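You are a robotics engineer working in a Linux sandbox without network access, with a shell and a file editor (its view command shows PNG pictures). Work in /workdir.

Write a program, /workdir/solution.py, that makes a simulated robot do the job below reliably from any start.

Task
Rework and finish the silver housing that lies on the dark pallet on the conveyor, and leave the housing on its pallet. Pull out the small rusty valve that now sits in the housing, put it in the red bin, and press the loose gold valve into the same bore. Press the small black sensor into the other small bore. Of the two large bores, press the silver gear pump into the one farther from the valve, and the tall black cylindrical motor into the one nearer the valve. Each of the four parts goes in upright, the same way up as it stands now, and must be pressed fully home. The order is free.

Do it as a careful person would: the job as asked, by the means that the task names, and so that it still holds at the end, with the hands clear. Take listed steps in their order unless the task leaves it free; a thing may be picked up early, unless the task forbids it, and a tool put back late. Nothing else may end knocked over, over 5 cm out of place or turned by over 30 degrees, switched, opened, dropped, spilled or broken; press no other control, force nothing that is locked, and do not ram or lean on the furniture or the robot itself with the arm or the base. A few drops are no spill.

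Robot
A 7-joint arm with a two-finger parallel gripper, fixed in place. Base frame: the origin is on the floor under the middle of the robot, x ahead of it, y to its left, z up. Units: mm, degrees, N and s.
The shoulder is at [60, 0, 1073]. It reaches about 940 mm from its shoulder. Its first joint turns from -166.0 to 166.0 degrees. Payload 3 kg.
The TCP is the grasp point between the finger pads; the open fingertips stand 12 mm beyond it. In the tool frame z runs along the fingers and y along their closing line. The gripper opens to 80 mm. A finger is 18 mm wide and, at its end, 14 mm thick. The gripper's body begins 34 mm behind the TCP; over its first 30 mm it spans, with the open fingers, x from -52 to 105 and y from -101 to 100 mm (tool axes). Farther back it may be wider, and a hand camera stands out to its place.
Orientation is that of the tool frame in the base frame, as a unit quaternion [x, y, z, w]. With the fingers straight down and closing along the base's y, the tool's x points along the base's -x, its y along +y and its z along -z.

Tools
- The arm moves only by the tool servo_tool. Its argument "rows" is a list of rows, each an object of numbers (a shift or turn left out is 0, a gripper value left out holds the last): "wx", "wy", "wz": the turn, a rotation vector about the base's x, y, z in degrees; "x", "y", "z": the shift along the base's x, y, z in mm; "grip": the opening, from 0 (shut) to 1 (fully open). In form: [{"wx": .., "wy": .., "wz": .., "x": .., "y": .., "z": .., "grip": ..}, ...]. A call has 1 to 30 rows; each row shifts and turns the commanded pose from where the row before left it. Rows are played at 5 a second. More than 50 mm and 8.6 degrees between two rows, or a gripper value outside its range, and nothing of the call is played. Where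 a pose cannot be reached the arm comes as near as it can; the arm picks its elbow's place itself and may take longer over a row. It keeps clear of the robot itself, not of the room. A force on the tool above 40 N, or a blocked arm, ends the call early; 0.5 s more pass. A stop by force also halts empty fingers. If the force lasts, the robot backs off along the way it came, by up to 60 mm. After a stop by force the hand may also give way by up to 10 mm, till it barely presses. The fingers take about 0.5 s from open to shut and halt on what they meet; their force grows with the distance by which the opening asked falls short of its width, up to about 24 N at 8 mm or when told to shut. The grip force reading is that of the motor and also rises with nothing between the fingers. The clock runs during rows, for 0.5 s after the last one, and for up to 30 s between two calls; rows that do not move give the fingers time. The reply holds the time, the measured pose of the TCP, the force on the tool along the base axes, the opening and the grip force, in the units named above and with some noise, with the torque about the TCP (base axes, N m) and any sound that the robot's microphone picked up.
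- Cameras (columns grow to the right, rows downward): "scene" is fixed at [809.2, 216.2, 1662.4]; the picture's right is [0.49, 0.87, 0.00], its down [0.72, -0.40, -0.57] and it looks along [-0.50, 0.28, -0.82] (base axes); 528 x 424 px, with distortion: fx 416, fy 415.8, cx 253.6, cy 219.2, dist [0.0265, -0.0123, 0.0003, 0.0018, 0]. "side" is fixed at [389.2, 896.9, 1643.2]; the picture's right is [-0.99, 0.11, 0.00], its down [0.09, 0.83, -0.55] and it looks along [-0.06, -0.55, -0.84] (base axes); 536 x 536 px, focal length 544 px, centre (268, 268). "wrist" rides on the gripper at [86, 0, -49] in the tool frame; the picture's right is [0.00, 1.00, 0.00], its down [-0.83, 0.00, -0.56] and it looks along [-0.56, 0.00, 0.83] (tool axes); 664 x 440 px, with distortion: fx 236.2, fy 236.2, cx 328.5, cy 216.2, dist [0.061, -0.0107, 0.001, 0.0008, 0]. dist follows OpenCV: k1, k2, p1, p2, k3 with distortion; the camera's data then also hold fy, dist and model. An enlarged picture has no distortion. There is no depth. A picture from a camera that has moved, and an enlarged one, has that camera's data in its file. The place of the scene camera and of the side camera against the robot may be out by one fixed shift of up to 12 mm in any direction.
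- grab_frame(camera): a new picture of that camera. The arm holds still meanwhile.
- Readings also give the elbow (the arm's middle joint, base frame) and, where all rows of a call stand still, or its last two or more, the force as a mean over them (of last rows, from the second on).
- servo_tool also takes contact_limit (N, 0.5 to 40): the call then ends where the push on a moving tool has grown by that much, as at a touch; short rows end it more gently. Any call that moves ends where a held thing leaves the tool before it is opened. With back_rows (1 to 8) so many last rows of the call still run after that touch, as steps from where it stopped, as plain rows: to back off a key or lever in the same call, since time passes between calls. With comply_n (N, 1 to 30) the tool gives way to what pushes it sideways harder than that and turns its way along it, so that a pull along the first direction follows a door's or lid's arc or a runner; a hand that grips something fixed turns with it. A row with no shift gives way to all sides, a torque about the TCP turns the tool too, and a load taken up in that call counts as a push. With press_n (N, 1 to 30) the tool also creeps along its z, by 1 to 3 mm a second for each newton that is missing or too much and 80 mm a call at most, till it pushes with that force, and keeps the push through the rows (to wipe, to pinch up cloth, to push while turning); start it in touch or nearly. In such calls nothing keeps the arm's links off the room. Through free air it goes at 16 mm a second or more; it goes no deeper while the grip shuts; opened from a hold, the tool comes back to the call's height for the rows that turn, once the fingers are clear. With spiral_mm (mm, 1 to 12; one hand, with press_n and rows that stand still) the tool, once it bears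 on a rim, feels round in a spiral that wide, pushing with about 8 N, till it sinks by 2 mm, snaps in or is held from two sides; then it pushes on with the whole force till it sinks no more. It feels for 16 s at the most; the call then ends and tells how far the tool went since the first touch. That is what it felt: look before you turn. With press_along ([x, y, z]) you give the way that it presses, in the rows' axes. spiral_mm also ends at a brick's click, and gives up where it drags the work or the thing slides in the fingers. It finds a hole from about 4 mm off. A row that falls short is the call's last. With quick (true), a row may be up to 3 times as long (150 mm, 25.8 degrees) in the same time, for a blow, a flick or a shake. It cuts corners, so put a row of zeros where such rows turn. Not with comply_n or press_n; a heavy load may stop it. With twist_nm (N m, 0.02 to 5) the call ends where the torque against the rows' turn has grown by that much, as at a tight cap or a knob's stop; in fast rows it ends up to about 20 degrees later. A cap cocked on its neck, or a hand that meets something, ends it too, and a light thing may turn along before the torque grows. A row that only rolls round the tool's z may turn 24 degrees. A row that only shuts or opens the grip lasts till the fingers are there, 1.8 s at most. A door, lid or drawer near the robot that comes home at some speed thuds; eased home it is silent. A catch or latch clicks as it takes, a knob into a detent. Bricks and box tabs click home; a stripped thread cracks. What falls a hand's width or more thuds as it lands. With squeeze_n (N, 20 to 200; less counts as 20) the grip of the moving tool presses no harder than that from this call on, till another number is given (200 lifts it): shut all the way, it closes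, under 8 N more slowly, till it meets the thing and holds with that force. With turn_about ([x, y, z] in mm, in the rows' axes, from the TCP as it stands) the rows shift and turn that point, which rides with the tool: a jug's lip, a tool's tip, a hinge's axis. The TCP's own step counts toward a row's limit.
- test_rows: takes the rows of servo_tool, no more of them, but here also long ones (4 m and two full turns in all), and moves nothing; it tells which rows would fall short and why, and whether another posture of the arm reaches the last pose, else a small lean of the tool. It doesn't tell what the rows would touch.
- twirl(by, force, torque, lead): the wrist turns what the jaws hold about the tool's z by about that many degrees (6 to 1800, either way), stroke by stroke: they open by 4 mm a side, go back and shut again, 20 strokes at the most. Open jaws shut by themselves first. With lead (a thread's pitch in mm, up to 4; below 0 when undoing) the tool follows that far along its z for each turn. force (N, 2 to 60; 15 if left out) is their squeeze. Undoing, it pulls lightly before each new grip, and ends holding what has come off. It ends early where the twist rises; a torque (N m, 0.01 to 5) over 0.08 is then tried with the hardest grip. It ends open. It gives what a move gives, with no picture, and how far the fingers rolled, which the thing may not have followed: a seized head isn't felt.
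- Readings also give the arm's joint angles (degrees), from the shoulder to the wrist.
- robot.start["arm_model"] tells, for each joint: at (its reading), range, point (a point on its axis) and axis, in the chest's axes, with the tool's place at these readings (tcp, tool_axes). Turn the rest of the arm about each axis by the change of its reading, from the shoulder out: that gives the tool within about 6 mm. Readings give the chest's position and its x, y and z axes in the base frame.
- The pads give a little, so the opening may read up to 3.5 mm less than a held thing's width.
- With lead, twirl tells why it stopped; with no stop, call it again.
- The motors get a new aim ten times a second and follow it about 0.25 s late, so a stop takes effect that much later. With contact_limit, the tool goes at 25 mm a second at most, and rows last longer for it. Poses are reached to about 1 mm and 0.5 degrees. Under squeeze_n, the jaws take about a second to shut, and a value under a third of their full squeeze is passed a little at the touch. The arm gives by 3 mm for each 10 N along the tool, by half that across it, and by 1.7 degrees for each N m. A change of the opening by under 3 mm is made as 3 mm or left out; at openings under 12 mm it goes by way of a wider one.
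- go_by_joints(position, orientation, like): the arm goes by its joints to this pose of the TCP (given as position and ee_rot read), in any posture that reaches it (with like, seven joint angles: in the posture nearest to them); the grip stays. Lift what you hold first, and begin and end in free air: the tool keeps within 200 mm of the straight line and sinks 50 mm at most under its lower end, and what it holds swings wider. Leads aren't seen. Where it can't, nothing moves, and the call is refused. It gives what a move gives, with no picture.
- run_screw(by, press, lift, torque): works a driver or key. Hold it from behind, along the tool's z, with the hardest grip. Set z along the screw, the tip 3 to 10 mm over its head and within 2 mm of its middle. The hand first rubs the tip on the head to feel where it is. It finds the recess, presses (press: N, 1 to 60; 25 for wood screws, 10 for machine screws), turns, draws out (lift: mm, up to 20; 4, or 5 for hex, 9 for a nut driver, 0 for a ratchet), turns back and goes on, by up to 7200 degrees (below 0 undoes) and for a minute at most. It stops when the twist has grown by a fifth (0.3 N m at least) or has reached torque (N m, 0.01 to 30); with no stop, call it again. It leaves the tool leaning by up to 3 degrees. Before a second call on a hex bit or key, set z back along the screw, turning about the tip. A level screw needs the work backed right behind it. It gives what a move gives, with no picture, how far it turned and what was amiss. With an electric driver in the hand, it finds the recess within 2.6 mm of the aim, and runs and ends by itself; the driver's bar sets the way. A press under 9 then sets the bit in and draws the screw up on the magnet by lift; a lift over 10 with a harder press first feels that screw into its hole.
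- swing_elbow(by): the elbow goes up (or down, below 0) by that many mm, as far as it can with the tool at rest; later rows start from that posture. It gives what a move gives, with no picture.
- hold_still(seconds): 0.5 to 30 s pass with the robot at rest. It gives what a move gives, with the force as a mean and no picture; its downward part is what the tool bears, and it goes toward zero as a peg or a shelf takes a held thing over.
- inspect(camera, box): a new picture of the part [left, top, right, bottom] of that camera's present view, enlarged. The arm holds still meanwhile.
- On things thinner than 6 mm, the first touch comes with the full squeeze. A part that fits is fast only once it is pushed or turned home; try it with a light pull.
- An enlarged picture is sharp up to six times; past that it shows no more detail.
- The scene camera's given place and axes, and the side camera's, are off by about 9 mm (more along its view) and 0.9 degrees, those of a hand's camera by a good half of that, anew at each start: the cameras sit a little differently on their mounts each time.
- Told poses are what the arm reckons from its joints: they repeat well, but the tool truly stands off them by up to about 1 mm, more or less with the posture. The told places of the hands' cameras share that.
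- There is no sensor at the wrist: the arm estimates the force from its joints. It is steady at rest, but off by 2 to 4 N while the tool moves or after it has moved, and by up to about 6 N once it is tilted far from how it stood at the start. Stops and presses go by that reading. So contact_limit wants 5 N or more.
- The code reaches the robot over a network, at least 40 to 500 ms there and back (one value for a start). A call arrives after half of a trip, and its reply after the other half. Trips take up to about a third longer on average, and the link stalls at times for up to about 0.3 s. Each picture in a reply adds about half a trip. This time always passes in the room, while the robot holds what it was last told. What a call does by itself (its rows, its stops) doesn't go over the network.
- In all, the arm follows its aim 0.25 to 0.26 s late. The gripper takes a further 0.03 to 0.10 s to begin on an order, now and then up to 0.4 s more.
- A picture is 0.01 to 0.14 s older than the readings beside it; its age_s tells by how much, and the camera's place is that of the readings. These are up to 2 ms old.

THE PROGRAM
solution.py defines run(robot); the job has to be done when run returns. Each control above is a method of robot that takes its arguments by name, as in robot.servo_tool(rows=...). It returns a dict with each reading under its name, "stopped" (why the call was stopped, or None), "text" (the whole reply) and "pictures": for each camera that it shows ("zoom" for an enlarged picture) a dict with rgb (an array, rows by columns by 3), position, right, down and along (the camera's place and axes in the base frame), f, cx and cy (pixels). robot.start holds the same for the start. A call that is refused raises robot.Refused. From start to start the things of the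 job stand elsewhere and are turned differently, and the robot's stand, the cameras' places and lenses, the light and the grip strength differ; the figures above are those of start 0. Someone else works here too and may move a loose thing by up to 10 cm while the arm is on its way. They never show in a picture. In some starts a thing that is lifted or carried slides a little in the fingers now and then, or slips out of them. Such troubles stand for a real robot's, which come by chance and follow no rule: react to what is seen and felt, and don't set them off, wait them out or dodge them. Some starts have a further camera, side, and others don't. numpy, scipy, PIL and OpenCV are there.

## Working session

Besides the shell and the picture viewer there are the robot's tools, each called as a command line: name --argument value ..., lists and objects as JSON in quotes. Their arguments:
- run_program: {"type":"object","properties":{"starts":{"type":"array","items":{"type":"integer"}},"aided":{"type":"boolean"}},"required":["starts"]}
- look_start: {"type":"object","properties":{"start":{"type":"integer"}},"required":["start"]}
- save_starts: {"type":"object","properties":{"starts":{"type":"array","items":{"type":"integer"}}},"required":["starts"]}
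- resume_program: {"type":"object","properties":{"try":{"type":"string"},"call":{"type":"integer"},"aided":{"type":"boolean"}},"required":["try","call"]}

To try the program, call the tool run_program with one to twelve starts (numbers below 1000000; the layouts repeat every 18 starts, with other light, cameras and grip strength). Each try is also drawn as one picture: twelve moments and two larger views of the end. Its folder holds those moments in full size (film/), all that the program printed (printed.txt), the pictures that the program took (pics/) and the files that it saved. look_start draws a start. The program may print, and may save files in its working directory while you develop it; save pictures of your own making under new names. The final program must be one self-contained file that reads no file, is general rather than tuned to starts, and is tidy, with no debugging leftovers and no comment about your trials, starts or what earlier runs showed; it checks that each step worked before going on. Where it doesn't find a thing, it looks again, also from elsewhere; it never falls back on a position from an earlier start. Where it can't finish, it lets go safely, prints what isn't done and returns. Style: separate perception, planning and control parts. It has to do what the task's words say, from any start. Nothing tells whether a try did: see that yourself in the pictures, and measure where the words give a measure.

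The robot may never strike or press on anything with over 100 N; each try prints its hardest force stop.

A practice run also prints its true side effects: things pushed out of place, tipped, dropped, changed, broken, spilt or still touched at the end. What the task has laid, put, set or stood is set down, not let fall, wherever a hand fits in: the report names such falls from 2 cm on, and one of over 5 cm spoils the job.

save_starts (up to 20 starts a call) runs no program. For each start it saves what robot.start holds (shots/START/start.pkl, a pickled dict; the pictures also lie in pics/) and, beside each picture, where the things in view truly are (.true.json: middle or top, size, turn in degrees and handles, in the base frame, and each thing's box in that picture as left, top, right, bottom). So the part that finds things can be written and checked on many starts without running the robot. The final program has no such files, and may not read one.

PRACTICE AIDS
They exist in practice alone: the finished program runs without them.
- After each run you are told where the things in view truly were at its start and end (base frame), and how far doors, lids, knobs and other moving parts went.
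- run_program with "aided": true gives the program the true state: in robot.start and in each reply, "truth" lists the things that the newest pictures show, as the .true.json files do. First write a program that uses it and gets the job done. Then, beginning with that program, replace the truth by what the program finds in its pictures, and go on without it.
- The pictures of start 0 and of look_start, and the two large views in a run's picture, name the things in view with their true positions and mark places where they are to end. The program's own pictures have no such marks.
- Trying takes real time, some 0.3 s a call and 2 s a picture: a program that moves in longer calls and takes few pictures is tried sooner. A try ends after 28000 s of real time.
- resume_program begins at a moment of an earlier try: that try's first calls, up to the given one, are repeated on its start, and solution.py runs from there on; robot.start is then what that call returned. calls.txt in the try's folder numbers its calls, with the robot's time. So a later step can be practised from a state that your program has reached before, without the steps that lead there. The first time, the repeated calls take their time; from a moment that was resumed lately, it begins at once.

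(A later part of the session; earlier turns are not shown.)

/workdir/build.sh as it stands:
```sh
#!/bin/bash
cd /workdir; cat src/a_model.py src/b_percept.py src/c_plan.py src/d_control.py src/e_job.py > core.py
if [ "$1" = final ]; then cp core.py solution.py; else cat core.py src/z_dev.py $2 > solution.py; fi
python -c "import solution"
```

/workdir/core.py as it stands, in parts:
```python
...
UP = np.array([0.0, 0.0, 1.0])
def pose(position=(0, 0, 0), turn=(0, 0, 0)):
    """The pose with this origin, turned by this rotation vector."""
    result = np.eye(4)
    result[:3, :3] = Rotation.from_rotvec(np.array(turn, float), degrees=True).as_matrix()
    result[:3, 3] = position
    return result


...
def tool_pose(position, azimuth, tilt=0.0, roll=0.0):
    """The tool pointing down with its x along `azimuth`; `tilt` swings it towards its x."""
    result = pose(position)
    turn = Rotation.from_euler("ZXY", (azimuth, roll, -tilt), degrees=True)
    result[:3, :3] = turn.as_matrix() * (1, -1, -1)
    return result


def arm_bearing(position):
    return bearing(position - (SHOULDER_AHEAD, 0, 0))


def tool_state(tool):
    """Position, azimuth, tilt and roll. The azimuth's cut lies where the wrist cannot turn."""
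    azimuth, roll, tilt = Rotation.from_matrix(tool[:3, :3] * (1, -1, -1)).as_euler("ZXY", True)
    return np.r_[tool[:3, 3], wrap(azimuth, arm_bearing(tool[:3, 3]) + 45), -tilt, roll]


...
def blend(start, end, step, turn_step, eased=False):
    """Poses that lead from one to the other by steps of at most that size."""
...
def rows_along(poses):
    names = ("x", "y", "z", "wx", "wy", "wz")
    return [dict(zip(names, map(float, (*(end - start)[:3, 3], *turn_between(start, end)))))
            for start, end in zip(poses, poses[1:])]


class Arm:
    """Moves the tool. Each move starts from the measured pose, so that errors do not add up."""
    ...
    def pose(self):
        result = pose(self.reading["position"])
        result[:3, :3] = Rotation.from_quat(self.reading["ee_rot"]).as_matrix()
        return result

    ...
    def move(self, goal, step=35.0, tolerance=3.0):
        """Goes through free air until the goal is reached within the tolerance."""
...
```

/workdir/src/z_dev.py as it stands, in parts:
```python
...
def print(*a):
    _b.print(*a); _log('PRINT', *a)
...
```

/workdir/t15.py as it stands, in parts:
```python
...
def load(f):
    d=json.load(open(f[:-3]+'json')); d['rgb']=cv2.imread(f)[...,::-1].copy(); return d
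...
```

```bash
cd /workdir && grep -v "sight_housing\|  housing\|sight_part" runs/016_start20/log.txt | cut -c1-210 | head -90
```

```text
  40.6 calibrate 0.77 [396.2 538.5 876.3] -45.04 [ 1.8 -0.8 -1.1] [0.5  0.03 0.02]
  52.0   bin 0.85 (405.3 0.6 -66.0|y-164 l0.0) #1
  95.7   grip 0 0.0 [-0.5 -36.6 180.6 az314.8 t0.1 r-0.1]
 101.6   feel True [0.2 -35.5 61.3 az314.8 t0.0 r0.3] goal [0.0 -36.0 52.0 az315.0 t-0.0 r0.0] [0.7, -1.5, 2.9] 0.0
 103.1 touch None rise -0.7
 103.1 calibrate 0.77 [396.2 538.5 875.6] -44.91 [ 1.7 -1.  -0.5] [ 0.56  0.07 -0.08]
 103.1 NEXT rusty valve cpu0.4
 103.1 move cost 0.7 True 20 35 [57.4 -34.0 64.0 az255.0 t-0.0 r0.0] [439.0 9.3 -19.8 az240.0 t-0.0 r0.0] cpu0.1
 116.8   feel False [58.2 -34.8 64.2 az255.0 t0.1 r0.1] goal [57.7 -35.3 64.0 az255.0 t-0.0 r0.0] [1.0, -0.8, 1.9] 35.0
 122.2   grip 0 19.2 [57.2 -35.3 64.3 az255.0 t-0.0 r-0.4]
 124.5   held rusty valve 0.36 (58.7 -35.8 56.7|y0 l0.5) foot change [0. 0. 0.] err [-0.7 -0.2 -0.2] tilt 2 #9 cpu0.2
 124.5 move cost 0.6 True 20 35 [57.9 -35.9 99.0 az255.1 t0.1 r0.1] [438.3 9.4 -19.5 az240.1 t0.1 r0.1] cpu0.1
 131.8   !! [383.7 2.5 112.0 az242.4 t-0.2 r0.3] ['heard: thud']
 131.8 INJECTED rusty valve [383.7 2.5 112.0 az242.4 t-0.2 r0.3]
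 133.1 PRINT Setback: injected drop of the rusty valve
 134.3   grip 0 0.0 [382.6 2.3 152.8 az242.5 t-0.2 r0.4]
 181.3   sight_fallen rusty valve 0.20 (443.3 -24.8 -22.8|y-75 l154.5) moved -1.0 err [-3.1  8.1 10.4] tilt 84 #14 cpu9.1
 205.1   sight_fallen rusty valve 0.61 (462.7 -31.5 -55.7|y-133 l83.8) moved -1.0 err [ 0.1  1.4 -0.8] tilt 84 #15 cpu9.1
 205.1 NEXT gold valve cpu0.2
 205.1 move cost 0.2 True 20 35 [79.8 94.5 42.0 az195.2 t-0.0 r0.0] [58.0 -34.0 64.0 az195.2 t0.0 r-0.0] cpu0.0
 229.3   feel False [79.8 94.2 42.1 az195.6 t-0.2 r0.3] goal [79.5 94.7 42.0 az195.2 t-0.0 r0.0] [0.5, -1.5, 0.5] 34.6
 234.9   grip 0 19.2 [79.8 94.7 41.9 az195.1 t-0.1 r0.2]
 237.1   held gold valve 0.46 (79.1 95.2 35.1|y-120 l0.0) foot change [0. 0. 0.] err [-0.6  1.  -0.8] tilt 1 #18 cpu0.2
 237.1 move cost 0.1 True 20 35 [79.3 95.3 77.0 az195.1 t-0.1 r0.2] [58.2 -34.0 63.9 az195.1 t-0.1 r0.2] cpu0.0
 242.3   !! [60.5 -22.1 111.1 az195.2 t-0.1 r-0.2] ['heard: thud']
 242.3 INJECTED gold valve [60.5 -22.1 111.1 az195.2 t-0.1 r-0.2]
 243.6 PRINT Setback: injected drop of the gold valve
 244.8   grip 0 0.0 [60.3 -21.4 151.7 az195.1 t-0.1 r-0.2]
 285.0   sight_fallen gold valve 0.61 (172.1 -32.1 -61.7|y-146 l84.6) moved -1.0 err [ 0.4  0.6 -3. ] tilt 84 #22 cpu8.1
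 285.0 NEXT gold valve cpu0.0
 285.0 move cost 44.1 False 20 51 [149.8 -8.0 -44.6 az312.9 t-7.0 r0.0] [84.8 -112.4 23.9 az387.9 t0.6 r-5.4] cpu1.6
 312.0   feel True [147.3 -9.5 -39.2 az313.0 t-7.2 r0.2] goal [147.3 -9.7 -44.6 az312.9 t-7.0 r0.0] [-0.3, -0.5, 2.0] 50.8
 312.0 PRINT Setback: the hand met something on its way down to the gold valve
 352.6 NEXT gold valve cpu0.0
 352.6 move cost 44.1 False 20 51 [149.9 -8.5 -44.6 az312.7 t-7.0 r0.0] [84.8 -112.4 23.9 az387.7 t0.6 r-5.4] cpu1.3
 368.6   feel True [147.1 -9.4 -39.0 az312.6 t-7.0 r0.2] goal [147.5 -9.9 -44.6 az312.7 t-7.0 r0.0] [0.2, -1.2, -0.1] 50.8
 368.6 PRINT Setback: the hand met something on its way down to the gold valve
 409.2 NEXT gold valve cpu0.0
 409.2 move cost 44.1 False 20 51 [149.9 -8.6 -44.6 az312.9 t-7.0 r0.0] [84.8 -112.4 23.9 az387.9 t0.6 r-5.4] cpu1.1
 424.8   feel True [147.0 -8.9 -39.3 az313.4 t-7.1 r-0.1] goal [147.4 -10.0 -44.6 az312.9 t-7.0 r0.0] [2.0, 0.3, -0.4] 50.8
 424.8 PRINT Setback: the hand met something on its way down to the gold valve
 462.0 NEXT gold valve cpu0.0
 462.0 move cost 44.1 False 20 51 [150.0 -8.8 -44.6 az312.9 t-7.0 r0.0] [84.8 -112.4 23.9 az387.9 t0.6 r-5.4] cpu1.3
 478.1   feel True [147.6 -8.9 -39.2 az313.0 t-7.0 r0.1] goal [147.3 -10.1 -44.6 az312.9 t-7.0 r0.0] [0.8, -1.8, 2.4] 50.8
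 478.1 PRINT Setback: the hand met something on its way down to the gold valve
 515.4 NEXT gold valve cpu0.0
 515.4 move cost 44.2 False 20 51 [149.6 -8.4 -44.6 az312.9 t-7.0 r0.0] [84.8 -112.4 23.9 az387.9 t0.6 r-5.4] cpu1.3
 531.5   feel True [147.0 -9.1 -39.6 az312.7 t-7.5 r-0.1] goal [147.6 -10.0 -44.6 az312.9 t-7.0 r0.0] [1.9, -0.2, 1.5] 50.8
 531.5 PRINT Setback: the hand met something on its way down to the gold valve
 570.7 NEXT gold valve cpu0.0
 570.7 move cost 42.9 False 20 36 [151.7 -6.0 -43.4 az282.9 t-20.0 r-10.0] [104.0 -115.0 24.9 az147.9 t-11.9 r-11.7] cpu1.3
 583.1 PRINT Setback: the gold valve is no longer where it was
 622.6 NEXT gold valve cpu0.0
 622.6 move cost 44.2 False 20 51 [149.7 -8.5 -44.6 az312.9 t-7.0 r0.0] [84.8 -112.4 23.9 az387.9 t0.6 r-5.4] cpu1.4
 638.7   feel True [147.9 -9.8 -39.7 az313.0 t-7.3 r-0.2] goal [147.8 -10.1 -44.6 az312.9 t-7.0 r0.0] [3.0, -2.3, 2.9] 50.8
 638.7 PRINT Setback: the hand met something on its way down to the gold valve
 675.9 NEXT sensor cpu0.1
 675.9 move cost 1.3 True 21 40 [12.3 111.3 43.4 az348.6 t-10.0 r0.0] [0.0 -36.0 65.4 az348.6 t-10.0 r0.0] cpu0.0
 692.3   feel False [13.2 110.3 42.7 az348.6 t-9.9 r0.0] goal [13.5 110.9 43.4 az348.6 t-10.0 r0.0] [0.7, -2.9, 1.3] 39.9
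 695.0   grip 0 19.9 [13.5 110.8 43.5 az348.7 t-10.2 r0.0]
 697.3   held sensor 0.63 (13.4 110.7 35.6|y-147 l0.0) foot change [0. 0. 0.] err [ 0.8 -0.5 -0.3] tilt 0 #67 cpu0.3
 697.3 move cost 0.4 True 21 40 [13.4 110.6 79.1 az348.7 t-10.2 r0.0] [-0.0 -36.0 65.5 az348.7 t-10.2 r0.0] cpu0.0
 703.1 INJECTED sensor [0.7 -24.5 156.6 az348.6 t-10.1 r0.3]
 704.4 PRINT Setback: injected drop of the sensor
 705.6   grip 0 0.0 [1.5 -24.0 196.3 az348.6 t-10.2 r0.3]
 757.5   sight_fallen sensor 0.16 (16.4 120.0 47.9|y138 l128.2) moved -1.0 err [ 206.4 -116.1   87.1] tilt 90 #71 cpu14.6
 787.5   sight_fallen sensor 0.17 (10.6 124.6 48.1|y-89 l133.1) moved -1.0 err [176.2 -85.   85.6] tilt 90 #72 cpu14.9
 817.8   sight_fallen sensor 0.19 (-13.9 148.0 9.6|y-90 l131.9) moved -1.0 err [175.4 -50.6  47.5] tilt 90 #73 cpu15.1
 848.3   sight_fallen sensor 0.64 (-174.9 85.8 -56.4|y-43 l90.6) moved -1.0 err [ 0.5  0.8 -1.1] tilt 90 #74 cpu15.3
 848.3 NEXT sensor cpu0.0
 848.3   cannot follow
 848.3   cannot follow
 848.3   cannot follow
 848.3   cannot follow
 848.3   cannot follow
 848.3   cannot follow
 848.3   cannot follow
 848.3   cannot follow
 848.3 move cost 38.4 False 21 42 [-204.3 50.7 -41.7 az167.0 t-20.0 r-10.0] [83.3 -118.3 29.1 az197.0 t-22.0 r-10.2] cpu3.8
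 883.8   feel False [-204.0 50.6 -42.1 az167.0 t-19.8 r-9.9] goal [-203.9 51.2 -41.7 az167.0 t-20.0 r-10.0] [-1.3, -0.6, 2.6] 42.0
 888.3   grip 0 21.3 [-203.4 51.0 -41.4 az167.0 t-19.8 r-9.9]
 890.5   held sensor 0.55 (-166.4 78.7 -18.1|y-58 l94.4) foot change [ 1.4 -1.   5.3] err [ 2.4  0.9 -1.5] tilt 94 #77 cpu0.2
 890.5 move cost 16.5 False 21 42 [-204.3 51.9 -6.7 az167.1 t-20.3 r-9.8] [83.7 -118.3 29.3 az196.4 t-15.8 r-9.8] cpu0.0
 900.3   held sensor 0.62 (103.1 -76.9 108.5|y-29 l90.1) foot change [0. 0. 0.] err [ 0.9  2.  -0.9] tilt 89 #78 cpu0.3
 906.8   feel False [82.9 -119.0 25.8 az196.6 t-15.9 r-10.1] goal [83.7 -118.3 25.3 az196.4 t-15.8 r-9.8] [0.4, -1.6, 1.3] 21.3
 945.3 NEXT sensor cpu0.0
 945.3 move cost 4.6 True 21 36 [79.6 -118.3 18.3 az375.4 t45.0 r0.0] [6.8 -33.3 67.0 az336.8 t-45.1 r0.0] cpu0.8
 965.9   feel False [81.3 -118.8 19.7 az375.6 t44.9 r0.0] goal [80.7 -119.0 18.3 az375.4 t45.0 r0.0] [-0.6, 1.1, 1.8] 36.4
 971.5   grip 0 21.3 [80.5 -118.3 17.9 az375.5 t45.2 r0.4]
 973.7   held sensor 0.62 (103.6 -81.1 47.2|y-30 l89.9) foot change [0. 0. 0.] err [-0.2 -0.   0.9] tilt 90 #85 cpu0.3
```

```bash
cd /workdir && grep -v "sight_housing\|  housing\|sight_part" runs/016_start20/log.txt | cut -c1-260 | sed -n '91,112p'; echo; grep -v "sight_housing\|  housing\|sight_part\|  grip\|feel False\|cannot follow" runs/016_start23/log.txt | cut -c1-190 | sed -n '14,200p' | grep -v "NEXT"
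```

```text
 973.7 move cost 1.8 True 21 36 [80.7 -119.3 54.3 az375.0 t44.9 r-0.1] [6.3 -33.0 66.5 az335.8 t-44.9 r0.1] cpu0.0
 983.3   held sensor 0.45 (-0.9 -35.8 72.6|y-70 l1.2) foot change [-1.1  0.6  1.2] err [ 0.9 -0.5  0.7] tilt 0 #86 cpu0.2
 985.1   held sensor 0.47 (0.2 -36.0 65.7|y-75 l0.3) foot change [0. 0. 0.] err [ 1.1 -0.4  0.8] tilt 1 #87 cpu0.2
 995.8   feel True [6.3 -33.7 67.1 az331.2 t-43.7 r0.1] goal [6.7 -33.6 59.5 az330.7 t-43.5 r0.1] [0.6, -1.1, 1.2] 21.3
 995.8   held sensor 0.58 (-0.5 -36.2 23.6|y-74 l0.2) foot change [0. 0. 0.] err [ 0.6 -0.9  0.7] tilt 1 #88 cpu0.2
1003.7   !! [3.8 -33.9 207.0 az331.0 t-20.8 r0.2] ['out of reach, approached as far as the arm can: row 6 (row 6: joint 1 at its end (1 is at the shoulder); short by 2.0 mm and 6.0 degrees)']
1005.0   !! [5.9 -33.6 207.7 az330.5 t-18.6 r0.7] ['out of reach, approached as far as the arm can: row 2 (row 2: joint 1 at its end (1 is at the shoulder); short by 2.0 mm and 4.0 degrees)']
1006.3   !! [6.9 -33.1 208.0 az330.3 t-16.3 r0.9] ['out of reach, approached as far as the arm can: row 2 (row 2: joint 1 at its end (1 is at the shoulder); short by 2.0 mm and 4.0 degrees)']
1007.5   !! [7.1 -35.4 209.6 az329.9 t-12.6 r1.3] ['out of reach, approached as far as the arm can: row 2 (row 2: joint 1 at its end (1 is at the shoulder); short by 3.0 mm and 3.0 degrees)']
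1007.5 PRINT Setback: the arm does not reach where it has to go
1012.0   !! [6.2 -25.9 231.8 az286.3 t-7.6 r0.9] ['out of reach, approached as far as the arm can: row 12 (row 12: joint 1 at its end (1 is at the shoulder); short by 3.0 mm and 6.0 degrees)']
1013.5   !! [6.9 -24.4 234.4 az283.8 t-7.6 r0.9] ['out of reach, approached as far as the arm can: row 3 (row 3: joint 1 at its end (1 is at the shoulder); short by 2.0 mm and 3.0 degrees)']
1015.1   !! [7.9 -23.9 238.0 az277.9 t-6.9 r1.1] ['out of reach, approached as far as the arm can: row 4 (row 4: joint 1 at its end (1 is at the shoulder); short by 3.0 mm and 4.0 degrees)']
1016.8   !! [8.7 -25.0 241.5 az271.2 t-6.5 r0.9] ['out of reach, approached as far as the arm can: row 4 (row 4: joint 1 at its end (1 is at the shoulder); short by 4.0 mm and 5.0 degrees)']
1016.8 PRINT Setback: the arm does not reach where it has to go
1019.4   !! [10.8 -23.4 245.4 az266.7 t-6.4 r1.3] ['out of reach, approached as far as the arm can: row 4 (row 4: joint 1 at its end (1 is at the shoulder); short by 2.0 mm and 4.0 degrees)']
1021.1   !! [11.5 -23.5 248.6 az261.6 t-6.4 r1.3] ['out of reach, approached as far as the arm can: row 4 (row 4: joint 1 at its end (1 is at the shoulder); short by 5.0 mm and 5.0 degrees)']
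1022.6   !! [13.1 -22.3 251.6 az259.0 t-6.6 r1.4] ['out of reach, approached as far as the arm can: row 3 (row 3: joint 1 at its end (1 is at the shoulder); short by 2.0 mm and 3.0 degrees)']
1023.9   !! [13.9 -21.3 253.1 az258.1 t-6.5 r1.3] ['out of reach, approached as far as the arm can: row 2 (row 2: joint 1 at its end (1 is at the shoulder); short by 2.0 mm and 3.0 degrees)']
1023.9 PRINT Setback: the arm does not reach where it has to go
1026.5   !! [15.1 -20.6 255.1 az255.7 t-6.5 r1.3] ['out of reach, approached as far as the arm can: row 3 (row 3: joint 1 at its end (1 is at the shoulder); short by 3.0 mm and 4.0 degrees)']
1028.0   !! [16.5 -19.0 257.3 az253.8 t-6.5 r1.3] ['out of reach, approached as far as the arm can: row 3 (row 3: joint 1 at its end (1 is at the shoulder); short by 3.0 mm and 3.0 degrees)']

 172.7 move cost 14.4 True 20 33 [280.2 -18.2 -46.5 az114.4 t-0.0 r0.0] [525.4 -10.5 -41.5 az219.4 t-0.0 r0.0] cpu8.0
 210.5   held rusty valve 0.76 (315.5 -32.4 -26.0|y-121 l83.9) foot change [0. 0. 0.] err [ 0.6 -1.3 -0.4] tilt 84 #17 cpu0.2
 210.5 move cost 4.5 True 20 33 [280.1 -19.4 -12.3 az114.2 t0.1 r0.3] [525.6 -10.4 -41.4 az219.2 t0.1 r0.3] cpu0.1
 218.4   held rusty valve 0.57 (528.8 26.9 39.5|y-16 l83.8) foot change [0. 0. 0.] err [ 0.3  1.1 -0.8] tilt 84 #18 cpu0.2
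 218.4   bin 0.65 (493.5 5.9 -65.5|y-179 l0.0) #19
 218.4 move cost 3.6 True 20 33 [525.8 -10.7 53.3 az219.5 t0.2 r-0.1] [527.3 -9.9 -41.3 az219.5 t0.2 r-0.1] cpu0.1
 220.5   held rusty valve 0.65 (530.2 27.6 22.9|y-16 l83.9) foot change [0. 0. 0.] err [ 0.8  1.7 -0.5] tilt 84 #20 cpu0.2
 228.1   feel True [528.0 -10.3 -42.2 az219.6 t0.2 r-0.1] goal [527.3 -9.9 -45.3 az219.5 t0.2 r-0.1] [-0.1, -0.2, 1.4] 21.8
 267.1 move cost 0.2 True 20 35 [79.7 94.0 42.0 az195.1 t-0.0 r0.0] [58.0 -34.0 64.0 az195.1 t0.0 r-0.0] cpu0.0
 282.8   held gold valve 0.65 (79.5 95.9 35.6|y120 l0.5) foot change [0. 0. 0.] err [0.9 0.2 0.4] tilt 1 #28 cpu0.2
 282.8 move cost 0.1 True 20 35 [79.6 95.7 77.7 az194.9 t0.1 r-0.2] [57.8 -34.0 64.1 az194.9 t0.1 r0.2] cpu0.0
 287.0 INJECTED gold valve [62.5 -7.3 111.9 az194.9 t0.1 r-0.1]
 288.1 PRINT Setback: injected drop of the gold valve
 329.1   sight_fallen gold valve 0.79 (72.3 46.5 22.5|y-120 l0.0) moved -1.0 err [ 0.9 -0.3  1.3] tilt 0 #32 cpu8.8
 329.1 move cost 0.2 True 20 35 [72.3 46.5 64.5 az254.6 t-0.0 r0.0] [58.0 -34.0 64.0 az254.6 t-0.0 r0.0] cpu0.0
 352.8   !! [72.4 46.4 97.9 az254.5 t0.2 r0.0] ['stopped in row 7: the held thing left the tool; the commanded pose is now the measured one']
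 352.8 PRINT Setback: a move was stopped: stopped in row 7: the held thing left the tool; the commanded pose is now the measured one
 399.0   sight_fallen gold valve 0.16 (-72.1 -171.5 -926.8|y165 l82.7) moved -1.0 err [-241.5  -35.5 -966.8] tilt 0 #38 cpu8.6
 422.0   sight_fallen gold valve 0.15 (-72.3 -132.9 -987.3|y153 l153.2) moved -1.0 err [ -221.3   -28.9 -1049.2] tilt 0 #39 cpu9.6
 446.0   sight_fallen gold valve 0.13 (-99.6 -134.3 -929.8|y144 l155.4) moved -1.0 err [-243.   -11.  -992.1] tilt 0 #40 cpu10.4
 470.8   sight_fallen gold valve 0.15 (-116.6 -167.3 -1002.6|y175 l86.9) moved -1.0 err [ -269.6    -1.1 -1044.1] tilt 0 #41 cpu10.4
 495.5   sight_fallen gold valve 0.81 (72.7 46.2 22.4|y59 l0.0) moved -1.0 err [-0.   0.3  1.2] tilt 0 #42 cpu8.4
 495.5 move cost 0.2 True 20 35 [72.7 46.2 64.4 az253.8 t-0.0 r0.0] [58.0 -34.0 64.0 az253.8 t-0.0 r0.0] cpu0.0
 521.9   held gold valve 0.55 (73.2 46.4 56.6|y59 l0.0) foot change [0. 0. 0.] err [0.5 0.  0.4] tilt 1 #45 cpu0.2
 521.9 move cost 0.1 True 20 35 [73.1 46.1 98.9 az253.7 t0.1 r0.1] [57.9 -34.3 64.3 az253.7 t0.1 r0.1] cpu0.0
 525.4   held gold valve 0.54 (58.4 -33.3 69.6|y59 l0.0) foot change [0. 0. 0.] err [ 0.6  0.3 -0.6] tilt 1 #46 cpu0.2
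 526.9   held gold valve 0.56 (57.9 -34.7 65.5|y59 l0.0) foot change [0. 0. 0.] err [ 0.2 -0.3  0.3] tilt 1 #47 cpu0.2
 536.9   feel True [57.5 -34.1 64.5 az253.7 t0.1 r0.1] goal [57.9 -34.3 58.3 az253.7 t0.1 r0.1] [-0.4, 0.2, 1.4] 19.4
 536.9   held gold valve 0.63 (57.6 -33.8 22.2|y59 l0.0) foot change [0. 0. 0.] err [ 0.1 -0.2  0. ] tilt 1 #48 cpu0.2
 549.4   feel True [58.7 -33.3 77.0 az253.7 t0.2 r0.0] goal [58.0 -34.0 49.0 az253.7 t-0.0 r0.0] [0.0, -1.1, 3.0] 0.0
 550.7 touch gold valve rise -0.0
 578.4 move cost 2.3 True 21 40 [9.9 94.3 44.9 az314.7 t-30.0 r0.0] [-0.0 -36.0 66.9 az314.7 t-30.0 r-0.0] cpu0.0
 600.5   held sensor 0.75 (8.4 95.0 36.2|y-1 l0.4) foot change [0. 0. 0.] err [-0.9  1.3 -0. ] tilt 0 #55 cpu0.2
 600.5 move cost 0.3 True 21 40 [8.0 94.6 80.1 az314.6 t-30.0 r-0.0] [-0.0 -36.5 65.9 az314.6 t-30.4 r0.1] cpu0.0
 605.2 INJECTED sensor [0.2 -32.7 114.3 az314.5 t-30.2 r0.3]
 606.3 PRINT Setback: injected drop of the sensor
 654.6   sight_fallen sensor 0.83 (-68.9 -1.1 66.7|y151 l146.1) moved -1.0 err [ 0.4  0.1 -1. ] tilt 143 #59 cpu13.1
 654.6 PRINT Setback: no grasp has room and is within reach
 711.3 move cost 50.0 False 60 74 [-80.2 -95.3 56.0 az224.8 t-0.0 r0.0] [-75.0 -105.0 56.0 az224.8 t0.0 r0.0] cpu0.1
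 737.0   !! [-79.0 -94.7 91.3 az224.6 t-0.1 r-0.2] ['stopped in row 7: the held thing left the tool; the commanded pose is now the measured one']
 737.0 PRINT Setback: a move was stopped: stopped in row 7: the held thing left the tool; the commanded pose is now the measured one
 739.7 move cost 50.1 False 60 74 [-78.5 -94.2 121.0 az224.6 t-0.0 r-0.1] [-75.1 -105.5 56.0 az224.6 t0.0 r0.0] cpu0.0
 741.8 INJECTED gear pump [-75.5 -105.5 88.5 az224.6 t-0.1 r-0.1]
 742.9 PRINT Setback: injected drop of the gear pump
 800.7   sight_fallen gear pump 0.71 (-77.5 -97.4 0.2|y180 l0.0) moved -1.0 err [ 0.2 -0.6  0.5] tilt 0 #69 cpu27.2
 800.7 move cost 50.0 False 60 74 [-77.5 -97.4 56.2 az224.5 t-0.0 r0.0] [-75.0 -105.0 56.0 az224.5 t-0.0 r0.0] cpu0.1
 845.1   held gear pump 0.65 (-77.4 -97.0 33.9|y180 l0.5) foot change [0. 0. 0.] err [0.6 1.  0.2] tilt 0 #72 cpu0.4
 845.1 move cost 50.1 False 60 74 [-77.4 -96.9 90.3 az224.4 t0.2 r0.2] [-74.7 -105.3 56.4 az224.4 t-0.3 r-0.0] cpu0.0
 847.0   held gear pump 0.62 (-74.7 -104.2 32.5|y180 l0.1) foot change [0. 0. 0.] err [0.3 0.5 0.8] tilt 0 #73 cpu0.4
 852.5   feel True [-75.1 -104.5 56.5 az224.4 t-0.3 r-0.1] goal [-74.7 -105.3 52.4 az224.4 t-0.3 r-0.0] [-0.8, -1.1, -2.1] 59.9
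 895.5 PRINT Setback: no grasp has room and is within reach
 939.4 move cost 50.0 False 60 74 [-74.8 -105.0 56.1 az224.3 t-0.0 r0.0] [-74.9 -105.0 56.0 az224.3 t-0.0 r-0.1] cpu0.1
 962.7   held gear pump 0.65 (-73.9 -106.1 34.6|y-0 l0.0) foot change [0. 0. 0.] err [ 0.6 -0.1 -0.1] tilt 0 #84 cpu0.3
 962.7 move cost 50.1 False 60 74 [-73.8 -105.3 90.4 az224.3 t-0.2 r0.1] [-75.0 -104.2 55.8 az224.3 t-0.2 r0.1] cpu0.0
 964.5   held gear pump 0.63 (-74.6 -104.8 32.1|y-0 l0.0) foot change [0. 0. 0.] err [-0.   0.4  0.4] tilt 0 #85 cpu0.3
 969.1   feel True [-74.2 -103.8 55.8 az224.3 t-0.2 r0.3] goal [-75.0 -104.2 51.8 az224.3 t-0.2 r0.1] [-0.2, -1.0, -2.8] 59.9
1011.7 PRINT Setback: no grasp has room and is within reach
1056.6 move cost 50.0 False 60 74 [-73.8 -104.8 56.0 az224.2 t-0.0 r0.0] [-74.8 -105.0 56.0 az224.2 t0.0 r-0.3] cpu0.1
1080.2   held gear pump 0.65 (-72.8 -104.4 34.6|y-1 l0.0) foot change [0. 0. 0.] err [ 0.5  0.3 -0.1] tilt 1 #96 cpu0.4
1080.2 move cost 50.1 False 60 74 [-72.9 -104.4 90.6 az223.9 t-0.1 r-0.2] [-75.1 -105.0 56.0 az223.9 t-0.1 r-0.2] cpu0.0
1082.1   held gear pump 0.62 (-75.3 -105.7 31.7|y-1 l0.1) foot change [0. 0. 0.] err [ 0.8  0.2 -0. ] tilt 1 #97 cpu0.4
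1086.7   feel True [-75.2 -104.7 56.0 az223.9 t-0.1 r-0.1] goal [-75.1 -105.0 52.0 az223.9 t-0.1 r-0.2] [0.4, -0.1, -2.2] 59.9
1129.5 PRINT Setback: no grasp has room and is within reach
1174.2 move cost 50.0 False 60 74 [-75.7 -105.4 56.0 az223.6 t-0.0 r0.0] [-75.1 -105.1 56.0 az223.6 t-0.1 r0.1] cpu0.1
1197.6   held gear pump 0.64 (-74.9 -105.7 33.4|y179 l0.3) foot change [0. 0. 0.] err [ 0.2  0.8 -0.3] tilt 0 #108 cpu0.4
1197.6 move cost 50.1 False 60 74 [-74.9 -105.0 90.6 az223.5 t-0.0 r-0.4] [-75.2 -104.4 57.2 az223.5 t-0.2 r-0.2] cpu0.0
1197.6   held gear pump 0.64 (-74.9 -105.7 33.4|y179 l0.3) foot change [0. 0. 0.] err [0.2 0.8 0.7] tilt 0 #109 cpu0.3
1203.1   feel True [-75.2 -103.5 57.1 az223.6 t-0.1 r0.0] goal [-75.2 -104.4 53.2 az223.5 t-0.2 r-0.2] [-1.3, -0.8, -2.5] 59.9
1246.7 PRINT Setback: no grasp has room and is within reach
1290.4 move cost 50.0 False 60 74 [-75.0 -104.7 55.9 az223.6 t-0.0 r0.0] [-74.8 -105.1 56.0 az223.6 t-0.1 r-0.2] cpu0.1
1313.5   held gear pump 0.64 (-76.0 -102.7 34.6|y179 l0.3) foot change [0. 0. 0.] err [ 0.4  1.2 -0.1] tilt 0 #120 cpu0.3
1313.5 move cost 50.1 False 60 74 [-75.4 -103.3 90.8 az223.5 t-0.0 r0.0] [-74.5 -105.3 56.2 az223.5 t0.3 r0.1] cpu0.0
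1315.3   held gear pump 0.62 (-75.0 -105.6 31.5|y179 l0.3) foot change [0. 0. 0.] err [ 0.1  0.5 -0.2] tilt 0 #121 cpu0.4
1319.9   feel True [-74.1 -104.7 56.1 az223.6 t0.4 r0.2] goal [-74.5 -105.3 52.2 az223.5 t0.3 r0.1] [-0.1, -0.8, -2.2] 59.9
1362.9 PRINT Setback: no grasp has room and is within reach
1406.8 move cost 50.0 False 60 74 [-73.6 -105.4 55.9 az223.5 t-0.0 r0.0] [-74.9 -105.1 56.0 az223.5 t-0.1 r-0.1] cpu0.1
1428.3   held gear pump 0.68 (-73.1 -103.9 33.7|y179 l0.6) foot change [0. 0. 0.] err [ 1.2  0.2 -0. ] tilt 1 #132 cpu0.4
1428.3 move cost 50.1 False 60 74 [-73.0 -104.7 90.1 az223.7 t0.2 r-0.2] [-75.6 -105.8 56.4 az223.7 t0.2 r0.4] cpu0.0
1430.2   held gear pump 0.67 (-75.2 -104.7 32.0|y178 l0.3) foot change [0. 0. 0.] err [0.8 0.2 0.3] tilt 0 #133 cpu0.4
1434.8   feel True [-74.7 -105.4 56.2 az224.1 t0.2 r0.5] goal [-75.6 -105.8 52.4 az223.7 t0.2 r0.4] [0.2, -1.1, -2.1] 59.9
1477.3 PRINT Setback: no grasp has room and is within reach
1523.6 move cost 50.0 False 60 74 [-74.1 -105.2 55.8 az223.9 t-0.0 r0.0] [-74.9 -105.0 56.0 az223.9 t-0.0 r-0.1] cpu0.1
1544.2   held gear pump 0.67 (-73.4 -105.0 34.4|y179 l0.6) foot change [0. 0. 0.] err [ 1.1  0.7 -0.3] tilt 0 #144 cpu0.3
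1544.2 move cost 50.1 False 60 74 [-73.7 -104.4 90.6 az223.9 t0.2 r0.2] [-75.1 -105.0 56.2 az223.9 t-0.4 r-0.1] cpu0.0
1544.2   held gear pump 0.67 (-73.4 -105.0 34.4|y179 l0.6) foot change [0. 0. 0.] err [ 1.1  0.7 -0.3] tilt 0 #145 cpu0.3
1549.7   feel True [-75.3 -104.9 55.8 az223.8 t-0.2 r-0.2] goal [-75.1 -105.0 52.2 az223.9 t-0.4 r-0.1] [0.2, -1.2, -3.3] 59.9
1593.2 move cost 0.0 True 60 76 [-62.9 101.3 99.0 az230.1 t-0.0 r0.0] [35.0 18.0 121.0 az230.1 t0.0 r-0.0] cpu0.1
1610.8   held motor 0.77 (-62.9 101.7 34.4|y95 l0.2) foot change [0. 0. 0.] err [-1.1  1.5  0.2] tilt 0 #152 cpu0.2
1610.8 move cost 0.0 True 60 76 [-63.4 102.1 133.3 az230.1 t0.2 r-0.2] [34.3 18.3 120.9 az230.1 t0.1 r-0.0] cpu0.0
1614.6 INJECTED motor [-14.1 59.4 168.6 az230.1 t-0.1 r-0.3]
1615.7 PRINT Setback: injected drop of the motor
1671.5   sight_fallen motor 0.18 (-27.1 0.2 148.0|y-154 l145.1) moved -1.0 err [-13.4 -95.7  33.2] tilt 0 #156 cpu11.2
1697.0   sight_fallen motor 0.79 (-53.4 91.1 0.6|y36 l0.0) moved -1.0 err [-1.2  0.4  1.4] tilt 0 #157 cpu10.6
1697.0 move cost 0.0 True 60 76 [-53.4 91.1 99.6 az230.6 t-0.0 r0.0] [35.0 18.0 121.0 az230.6 t-0.0 r0.0] cpu0.1
1722.8   held motor 0.74 (-54.2 90.4 35.1|y36 l0.7) foot change [0. 0. 0.] err [-1.6  1.3  0.9] tilt 1 #160 cpu0.2
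1722.8 move cost 0.0 True 60 76 [-53.4 91.2 134.2 az230.4 t0.2 r-0.4] [35.0 18.1 121.1 az230.4 t-0.2 r0.2] cpu0.0
1727.7   !! [30.9 20.6 169.2 az230.7 t-0.2 r0.4] ['stopped in row 8: the held thing left the tool; the commanded pose is now the measured one']
1727.7 PRINT Setback: a move was stopped: stopped in row 8: the held thing left the tool; the commanded pose is now the measured one
1728.6   !! [30.9 20.6 169.2 az230.6 t-0.2 r0.4] ['heard: thud']
1781.6   sight_fallen motor 0.26 (-49.5 15.9 12.3|y129 l74.5) moved -1.0 err [-119.7  258.8   66.5] tilt 90 #164 cpu9.3
1805.1   sight_fallen motor 0.75 (274.7 -50.3 -36.9|y-123 l89.8) moved -1.0 err [2.  0.5 0.6] tilt 90 #165 cpu11.5
1805.1 move cost 18.9 False 60 72 [216.0 -12.2 -32.2 az281.3 t-0.0 r0.0] [86.2 -120.8 35.1 az371.3 t0.2 r0.0] cpu0.8
1840.2   held motor 0.64 (273.0 -49.3 -2.3|y-123 l90.0) foot change [0. 0. 0.] err [1.4 1.4 2. ] tilt 90 #168 cpu0.2
1840.2 move cost 17.2 False 60 72 [214.2 -11.0 2.7 az281.4 t0.2 r-0.0] [86.0 -120.8 35.7 az371.4 t0.1 r-0.0] cpu0.0
1847.7   held motor 0.59 (124.8 -62.8 89.2|y-33 l90.0) foot change [ 0.1 -0.5 -2.5] err [-1.4  0.9  1.6] tilt 90 #169 cpu0.2
1852.9   feel True [85.7 -120.6 38.8 az371.6 t0.1 r0.6] goal [85.7 -120.7 34.4 az371.6 t-0.0 r0.7] [0.6, -1.3, -5.6] 58.0
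1904.8 move cost 3.3 True 60 72 [71.6 -141.1 33.3 az371.8 t55.0 r0.0] [36.4 19.8 118.0 az366.3 t-35.1 r0.0] cpu0.5
1932.4   held motor 0.22 (122.4 -60.2 22.7|y-59 l78.5) foot change [ -2.3  -0.5 -44.5] err [ 3.1  1.7 -9.4] tilt 58 #176 cpu0.2
1932.4 move cost 1.2 True 60 72 [71.9 -139.4 68.3 az372.0 t55.0 r0.1] [35.8 20.0 118.3 az367.8 t-35.5 r0.0] cpu0.0
1940.6   held motor 0.15 (23.7 3.1 94.5|y-106 l11.4) foot change [-19.9  -2.7   8.6] err [20.   4.1 11. ] tilt 27 #177 cpu0.2
1942.5   held motor 0.17 (24.1 1.8 72.8|y-106 l12.2) foot change [-19.7  -2.6   8.1] err [19.2  3.6 11.1] tilt 26 #178 cpu0.2
1949.7   feel True [35.9 20.6 145.9 az367.7 t-35.3 r0.0] goal [35.8 20.0 112.3 az367.8 t-35.5 r0.0] [2.3, -0.9, -7.2] 58.0
1949.7   held motor 0.13 (23.4 3.0 56.9|y-105 l11.7) foot change [-19.7  -2.6   7.3] err [17.6  3.4 11.4] tilt 24 #179 cpu0.2
1956.2   feel True [37.4 21.7 145.1 az367.6 t-35.5 r-0.1] goal [37.0 21.3 112.3 az367.8 t-35.5 r0.0] [1.5, -2.0, -7.7] 58.0
1956.2   held motor 0.16 (26.5 5.7 56.3|y-106 l10.4) foot change [-17.2  -2.3   7.4] err [17.2  3.1 12. ] tilt 23 #180 cpu0.2
1960.8   feel True [35.1 19.8 146.2 az367.7 t-35.6 r0.1] goal [34.5 18.7 112.3 az367.8 t-35.5 r0.0] [1.7, -1.9, -7.8] 58.0
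1960.8   held motor 0.12 (23.9 3.8 56.7|y-105 l10.5) foot change [-17.2  -2.4   6.8] err [18.2  3.5 11.5] tilt 24 #181 cpu0.2
1967.1   feel True [35.9 22.6 145.2 az367.7 t-35.5 r-0.1] goal [35.3 21.7 112.3 az367.8 t-35.5 r0.0] [3.1, -1.8, -7.0] 58.0
1967.1   held motor 0.15 (23.4 4.6 56.2|y-105 l12.0) foot change [-19.8  -2.7   7.3] err [17.   3.7 11.6] tilt 24 #182 cpu0.2
1970.7   feel True [35.9 18.0 146.6 az367.7 t-35.7 r-0.0] goal [36.3 18.3 112.3 az367.8 t-35.5 r0.0] [2.4, -1.9, -6.5] 58.0
1970.7   held motor 0.18 (23.0 -0.3 57.7|y-106 l12.2) foot change [-19.8  -2.6   7.4] err [16.4  3.6 11.1] tilt 24 #183 cpu0.2
1977.0   feel True [34.2 21.8 145.9 az367.7 t-35.6 r-0.0] goal [34.0 20.4 112.3 az367.8 t-35.5 r0.0] [2.6, -0.9, -6.8] 58.0
1977.0   held motor 0.15 (22.9 5.6 56.4|y-105 l10.6) foot change [-17.4  -2.3   6.8] err [16.9  3.5 11.1] tilt 23 #184 cpu0.2
1983.4   feel True [38.4 20.1 145.3 az367.7 t-35.7 r-0.3] goal [37.5 19.6 112.3 az367.8 t-35.5 r0.0] [2.8, -2.1, -6.9] 58.0
1983.4   held motor 0.14 (25.8 1.5 53.4|y-105 l12.3) foot change [-19.9  -2.6   4.4] err [16.7  3.1  8.8] tilt 23 #185 cpu0.2
1988.3   feel True [39.0 23.0 144.1 az367.9 t-35.7 r-0.1] goal [38.2 22.5 112.3 az367.8 t-35.5 r0.0] [3.4, -0.6, -7.7] 58.0
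1988.3   held motor 0.13 (27.8 6.6 54.6|y-106 l10.7) foot change [-17.3  -2.4   6.8] err [18.1  3.9 11.3] tilt 25 #186 cpu0.2
1994.9   feel True [35.7 24.5 144.5 az367.9 t-35.6 r0.0] goal [35.7 23.5 112.3 az367.8 t-35.5 r0.0] [2.1, -2.6, -7.0] 58.0
1994.9   held motor 0.17 (22.9 6.2 55.7|y-105 l12.2) foot change [-20.   -2.8   7.4] err [17.   3.2 11. ] tilt 24 #187 cpu0.2
2001.3   feel True [33.7 22.5 145.8 az367.6 t-35.7 r0.0] goal [33.3 22.4 112.3 az367.8 t-35.5 r0.0] [2.0, -1.6, -7.0] 58.0
2001.3   held motor 0.16 (20.8 4.3 56.9|y-105 l12.1) foot change [-19.7  -2.6   7.4] err [17.1  3.3 11.3] tilt 24 #188 cpu0.2
2007.6   feel True [33.2 20.1 146.8 az367.6 t-35.7 r0.0] goal [32.3 20.0 112.3 az367.8 t-35.5 r0.0] [3.1, -2.6, -8.1] 58.0
2007.6   held motor 0.11 (29.1 14.0 57.0|y-106 l3.2) foot change [-5.  -0.6  6.5] err [22.1  3.7 11.7] tilt 24 #189 cpu0.2
2013.6   feel True [33.6 17.7 147.5 az368.1 t-35.5 r-0.1] goal [33.3 17.5 112.3 az367.8 t-35.5 r0.0] [1.9, -2.2, -8.3] 58.0
2013.6   held motor 0.18 (21.2 -0.4 58.6|y-105 l11.9) foot change [-19.7  -2.8   7.4] err [16.8  2.8 12. ] tilt 24 #190 cpu0.2
2019.3   feel True [36.2 16.4 147.2 az368.2 t-35.7 r0.1] goal [35.8 16.5 112.3 az367.8 t-35.5 r0.0] [2.5, -2.0, -7.6] 58.0
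2019.3   held motor 0.14 (23.4 -1.9 58.3|y-105 l12.2) foot change [-19.7  -2.9   7.4] err [16.5  3.2 11.7] tilt 24 #191 cpu0.2
2025.4   feel True [37.9 18.4 146.0 az367.6 t-35.7 r-0.3] goal [38.3 17.6 112.3 az367.8 t-35.5 r0.0] [2.9, -1.6, -7.6] 58.0
2025.4   held motor 0.17 (25.4 -0.4 57.1|y-105 l12.3) foot change [-19.9  -2.7   7.4] err [17.1  3.1 11.5] tilt 24 #192 cpu0.2
2031.6   feel True [40.0 20.8 144.7 az367.8 t-35.6 r-0.3] goal [39.3 20.0 112.3 az367.8 t-35.5 r0.0] [1.8, -3.3, -6.4] 58.0
2031.6   held motor 0.16 (30.5 6.3 54.7|y-105 l9.1) foot change [-15.   -2.    6.3] err [18.   3.6 10.7] tilt 24 #193 cpu0.2
2031.6 PRINT Setback: the motor does not enter its bore
2034.8 move cost 50.7 False 60 72 [39.4 20.2 174.4 az368.2 t-35.6 r0.1] [50.8 -103.0 96.3 az368.2 t-35.5 r0.0] cpu0.1
2038.5   held motor 0.27 (47.3 -109.1 92.4|y-105 l3.0) foot change [-4.9 -0.7  6.6] err [21.4  4.  12.1] tilt 23 #194 cpu0.2
2043.4   feel True [50.9 -102.7 103.2 az368.2 t-35.6 r-0.3] goal [50.8 -103.0 92.3 az368.2 t-35.5 r0.0] [2.1, -2.3, -6.9] 58.0
2091.7 calibrate 0.72 [326.4 541.4 877.2] -43.05 [ 0.   2.1 -4.8] [ 0.13  0.29 -0.5 ]
2150.3   sight_fallen motor 0.17 (63.0 -54.2 120.0|y82 l128.6) moved -1.0 err [14.8 27.1 52.5] tilt 91 #200 cpu10.6
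2172.3   sight_fallen motor 0.25 (23.2 -30.6 37.1|y24 l104.4) moved -1.0 err [-27.5  75.2  -6.5] tilt 91 #201 cpu11.0
2194.7   sight_fallen motor 0.72 (34.7 -149.8 30.7|y116 l91.1) moved -1.0 err [1.6 1.2 1.6] tilt 91 #202 cpu11.1
2194.7 move cost 2.9 True 60 72 [123.8 -114.2 31.1 az158.7 t55.0 r0.0] [33.0 17.0 118.0 az164.0 t-36.1 r0.0] cpu0.4
2229.4   held motor 0.20 (37.0 -149.2 29.6|y74 l78.9) foot change [  2.2  -0.7 -34.7] err [1.8 0.8 1. ] tilt 63 #205 cpu0.2
2229.4 move cost 1.0 True 60 72 [123.7 -113.9 64.6 az158.8 t54.9 r-0.3] [33.2 17.3 117.8 az163.8 t-36.0 r-0.3] cpu0.0
2237.7   held motor 0.16 (43.1 22.1 90.2|y41 l5.6) foot change [ 9.7 -2.8  5.4] err [-17.8   7.2  12.6] tilt 17 #206 cpu0.2
2239.6   held motor 0.18 (17.7 8.8 66.5|y41 l11.8) foot change [-19.1   5.6   1.1] err [-27.3   9.1   7.8] tilt 17 #207 cpu0.2
2247.4   feel True [33.4 17.4 129.8 az163.9 t-36.1 r-0.4] goal [33.2 17.3 111.8 az163.8 t-36.0 r-0.3] [-0.1, -1.3, -5.9] 58.0
2247.4   held motor 0.03 (35.2 18.4 34.0|y41 l0.1) foot change [0. 0. 0.] err [-24.2   8.4   6.7] tilt 22 #208 cpu0.2
2264.3 touch motor rise -28.4
2264.3 PRINT Setback: the motor is not home
2325.7   sight_fallen motor 0.18 (78.4 -78.2 163.5|y-81 l162.7) moved -1.0 err [-156.8   -1.3  141. ] tilt 90 #214 cpu11.5
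2350.7   sight_fallen motor 0.72 (127.9 50.1 -36.6|y-90 l90.0) moved -1.0 err [2.2 0.4 1.6] tilt 90 #215 cpu11.1
2350.7 move cost 29.8 False 32 42 [141.9 50.2 -27.1 az317.2 t-0.0 r0.0] [42.7 -128.0 40.2 az332.2 t-0.0 r0.0] cpu0.4
```

```bash
cd /workdir && grep -n "  grip" runs/016_start23/log.txt | sed -n '8,14p' | cut -c1-120; head -5 runs/016_start20/calls.txt | cut -c1-200; awk '$0 ~ / (9[4-9][0-9]|100[0-5])\.[0-9]/' runs/016_start20/calls.txt | cut -c1-110 | tail -32; python - <<'E'
import pickle
d=pickle.load(open('/workdir/shots/0/start.pkl','rb')); print(d.keys()); print(d['arm_model'])
E
```

```text
81: 353.8   grip 0 0.0 [72.3 46.5 97.7 az254.5 t0.3 r-0.0]
96: 519.7   grip 0 19.3 [72.7 46.0 64.7 az253.7 t0.1 r0.1]
104: 542.8   grip 0 0.0 [57.3 -34.9 181.3 az253.7 t0.1 r0.1]
117: 598.2   grip 0 20.0 [7.6 94.2 43.9 az315.1 t-30.4 r0.1]
122: 607.4   grip 0 0.0 [0.2 -33.0 154.1 az314.5 t-30.1 r0.2]
140: 734.4   grip 0 59.9 [-79.6 -95.6 56.0 az225.1 t-0.0 r0.0]
143: 738.0   grip 0 14.4 [-79.1 -94.6 91.3 az224.6 t-0.1 r-0.2]
1 0.9 s servo_tool
2 1.3 s grab_frame
3 1.8 s grab_frame
4 2.3 s grab_frame
5 4.0 s inspect
446 954.0 s servo_tool
447 957.3 s servo_tool
448 957.7 s inspect
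449 959.7 s servo_tool
450 962.4 s servo_tool
451 962.8 s inspect
452 965.9 s servo_tool
453 966.9 s servo_tool
454 968.0 s servo_tool
455 969.1 s servo_tool
456 970.2 s servo_tool
457 971.5 s servo_tool
458 973.7 s servo_tool
459 974.0 s inspect
460 975.0 s test_rows
461 976.8 s servo_tool
462 983.3 s servo_tool
463 983.6 s inspect
464 985.1 s servo_tool
465 985.4 s inspect
466 986.2 s inspect
467 988.3 s servo_tool
468 989.3 s servo_tool
469 990.4 s servo_tool
470 991.4 s servo_tool
471 995.8 s servo_tool
472 996.2 s inspect
473 997.8 s servo_tool
474 999.9 s servo_tool
475 1001.7 s servo_tool
476 1003.7 s servo_tool
477 1005.0 s servo_tool
dict_keys(['stopped', 'text', 'time_s', 'position', 'ee_rot', 'wrist_force', 'ft_torque', 'width', 'grasp_force', 'joint angles', 'elbow', 'chest position', 'chest axes', 'pictures', 'arm_model'])
{'at': [64.01, -19.03, 20.44, 121.13, 6.72, 76.8, 81.89], 'range': [[-164.0, 164.0], [-99.0, 99.0], [-164.0, 164.0], [6.0, 174.0], [-164.0, 164.0], [-33.0, 179.0], [-209.0, 119.0]], 'point': [[60.0, 0.0, 0.0], [60.0, 0.0, 0.0], [14.8, -92.6, 298.7], [21.0, -14.3, 323.9], [66.8, 375.7, 316.5], [66.8, 375.7, 316.5], [79.3, 462.9, 209.6]], 'axis': [[0.0, 0.0, 1.0], [-0.8989, 0.4382, 0.0], [-0.1429, -0.2931, 0.9453], [-0.987, 0.1139, -0.1139], [0.1374, 0.9641, -0.2272], [-0.99, 0.1412, 0.0001], [0.0, 0.0011, -1.0]], 'slides': [False, False, False, False, False, False, False], 'tcp': [79.3, 463.1, 109.6], 'tool_axes': [[-1.0, 0.0001, 0.0], [0.0001, 1.0, 0.0011], [0.0, 0.0011, -1.0]]}
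```

```bash
cd /workdir && cat > x_post.py <<'E'


def _run(robot):
    arm = Arm(robot); J = lambda tag: _b.print(tag, np.round(arm.reading['joint angles']), np.round(arm.reading['elbow']), np.round(tool_state(arm.pose)), arm.reading['time_s'])
    J('start')
    goal = tool_state(arm.pose); goal = tool_pose(goal[:3] + 20 * UP, 225, 0, 0)
    _b.print(robot.test_rows(rows=rows_along([arm.pose, *blend(arm.pose, goal, 400, 20)]))['text'][:700])
    q = Rotation.from_matrix(arm.pose[:3, :3]).as_quat()
    b = arm_bearing(arm.pose[:3, 3])
    arm.reading = robot.go_by_joints(position=list(arm.pose[:3, 3] + 30 * UP), orientation=list(q), like=[b, 0, 0, 110, 0, 100, 0]); J('gbj'); _b.print(arm.reading['text'][:500])
    try: arm.move(goal)
    except Setback as e: _b.print(e)
    J('moved')
E
./build.sh dev x_post.py
```

```text
(no output)
```

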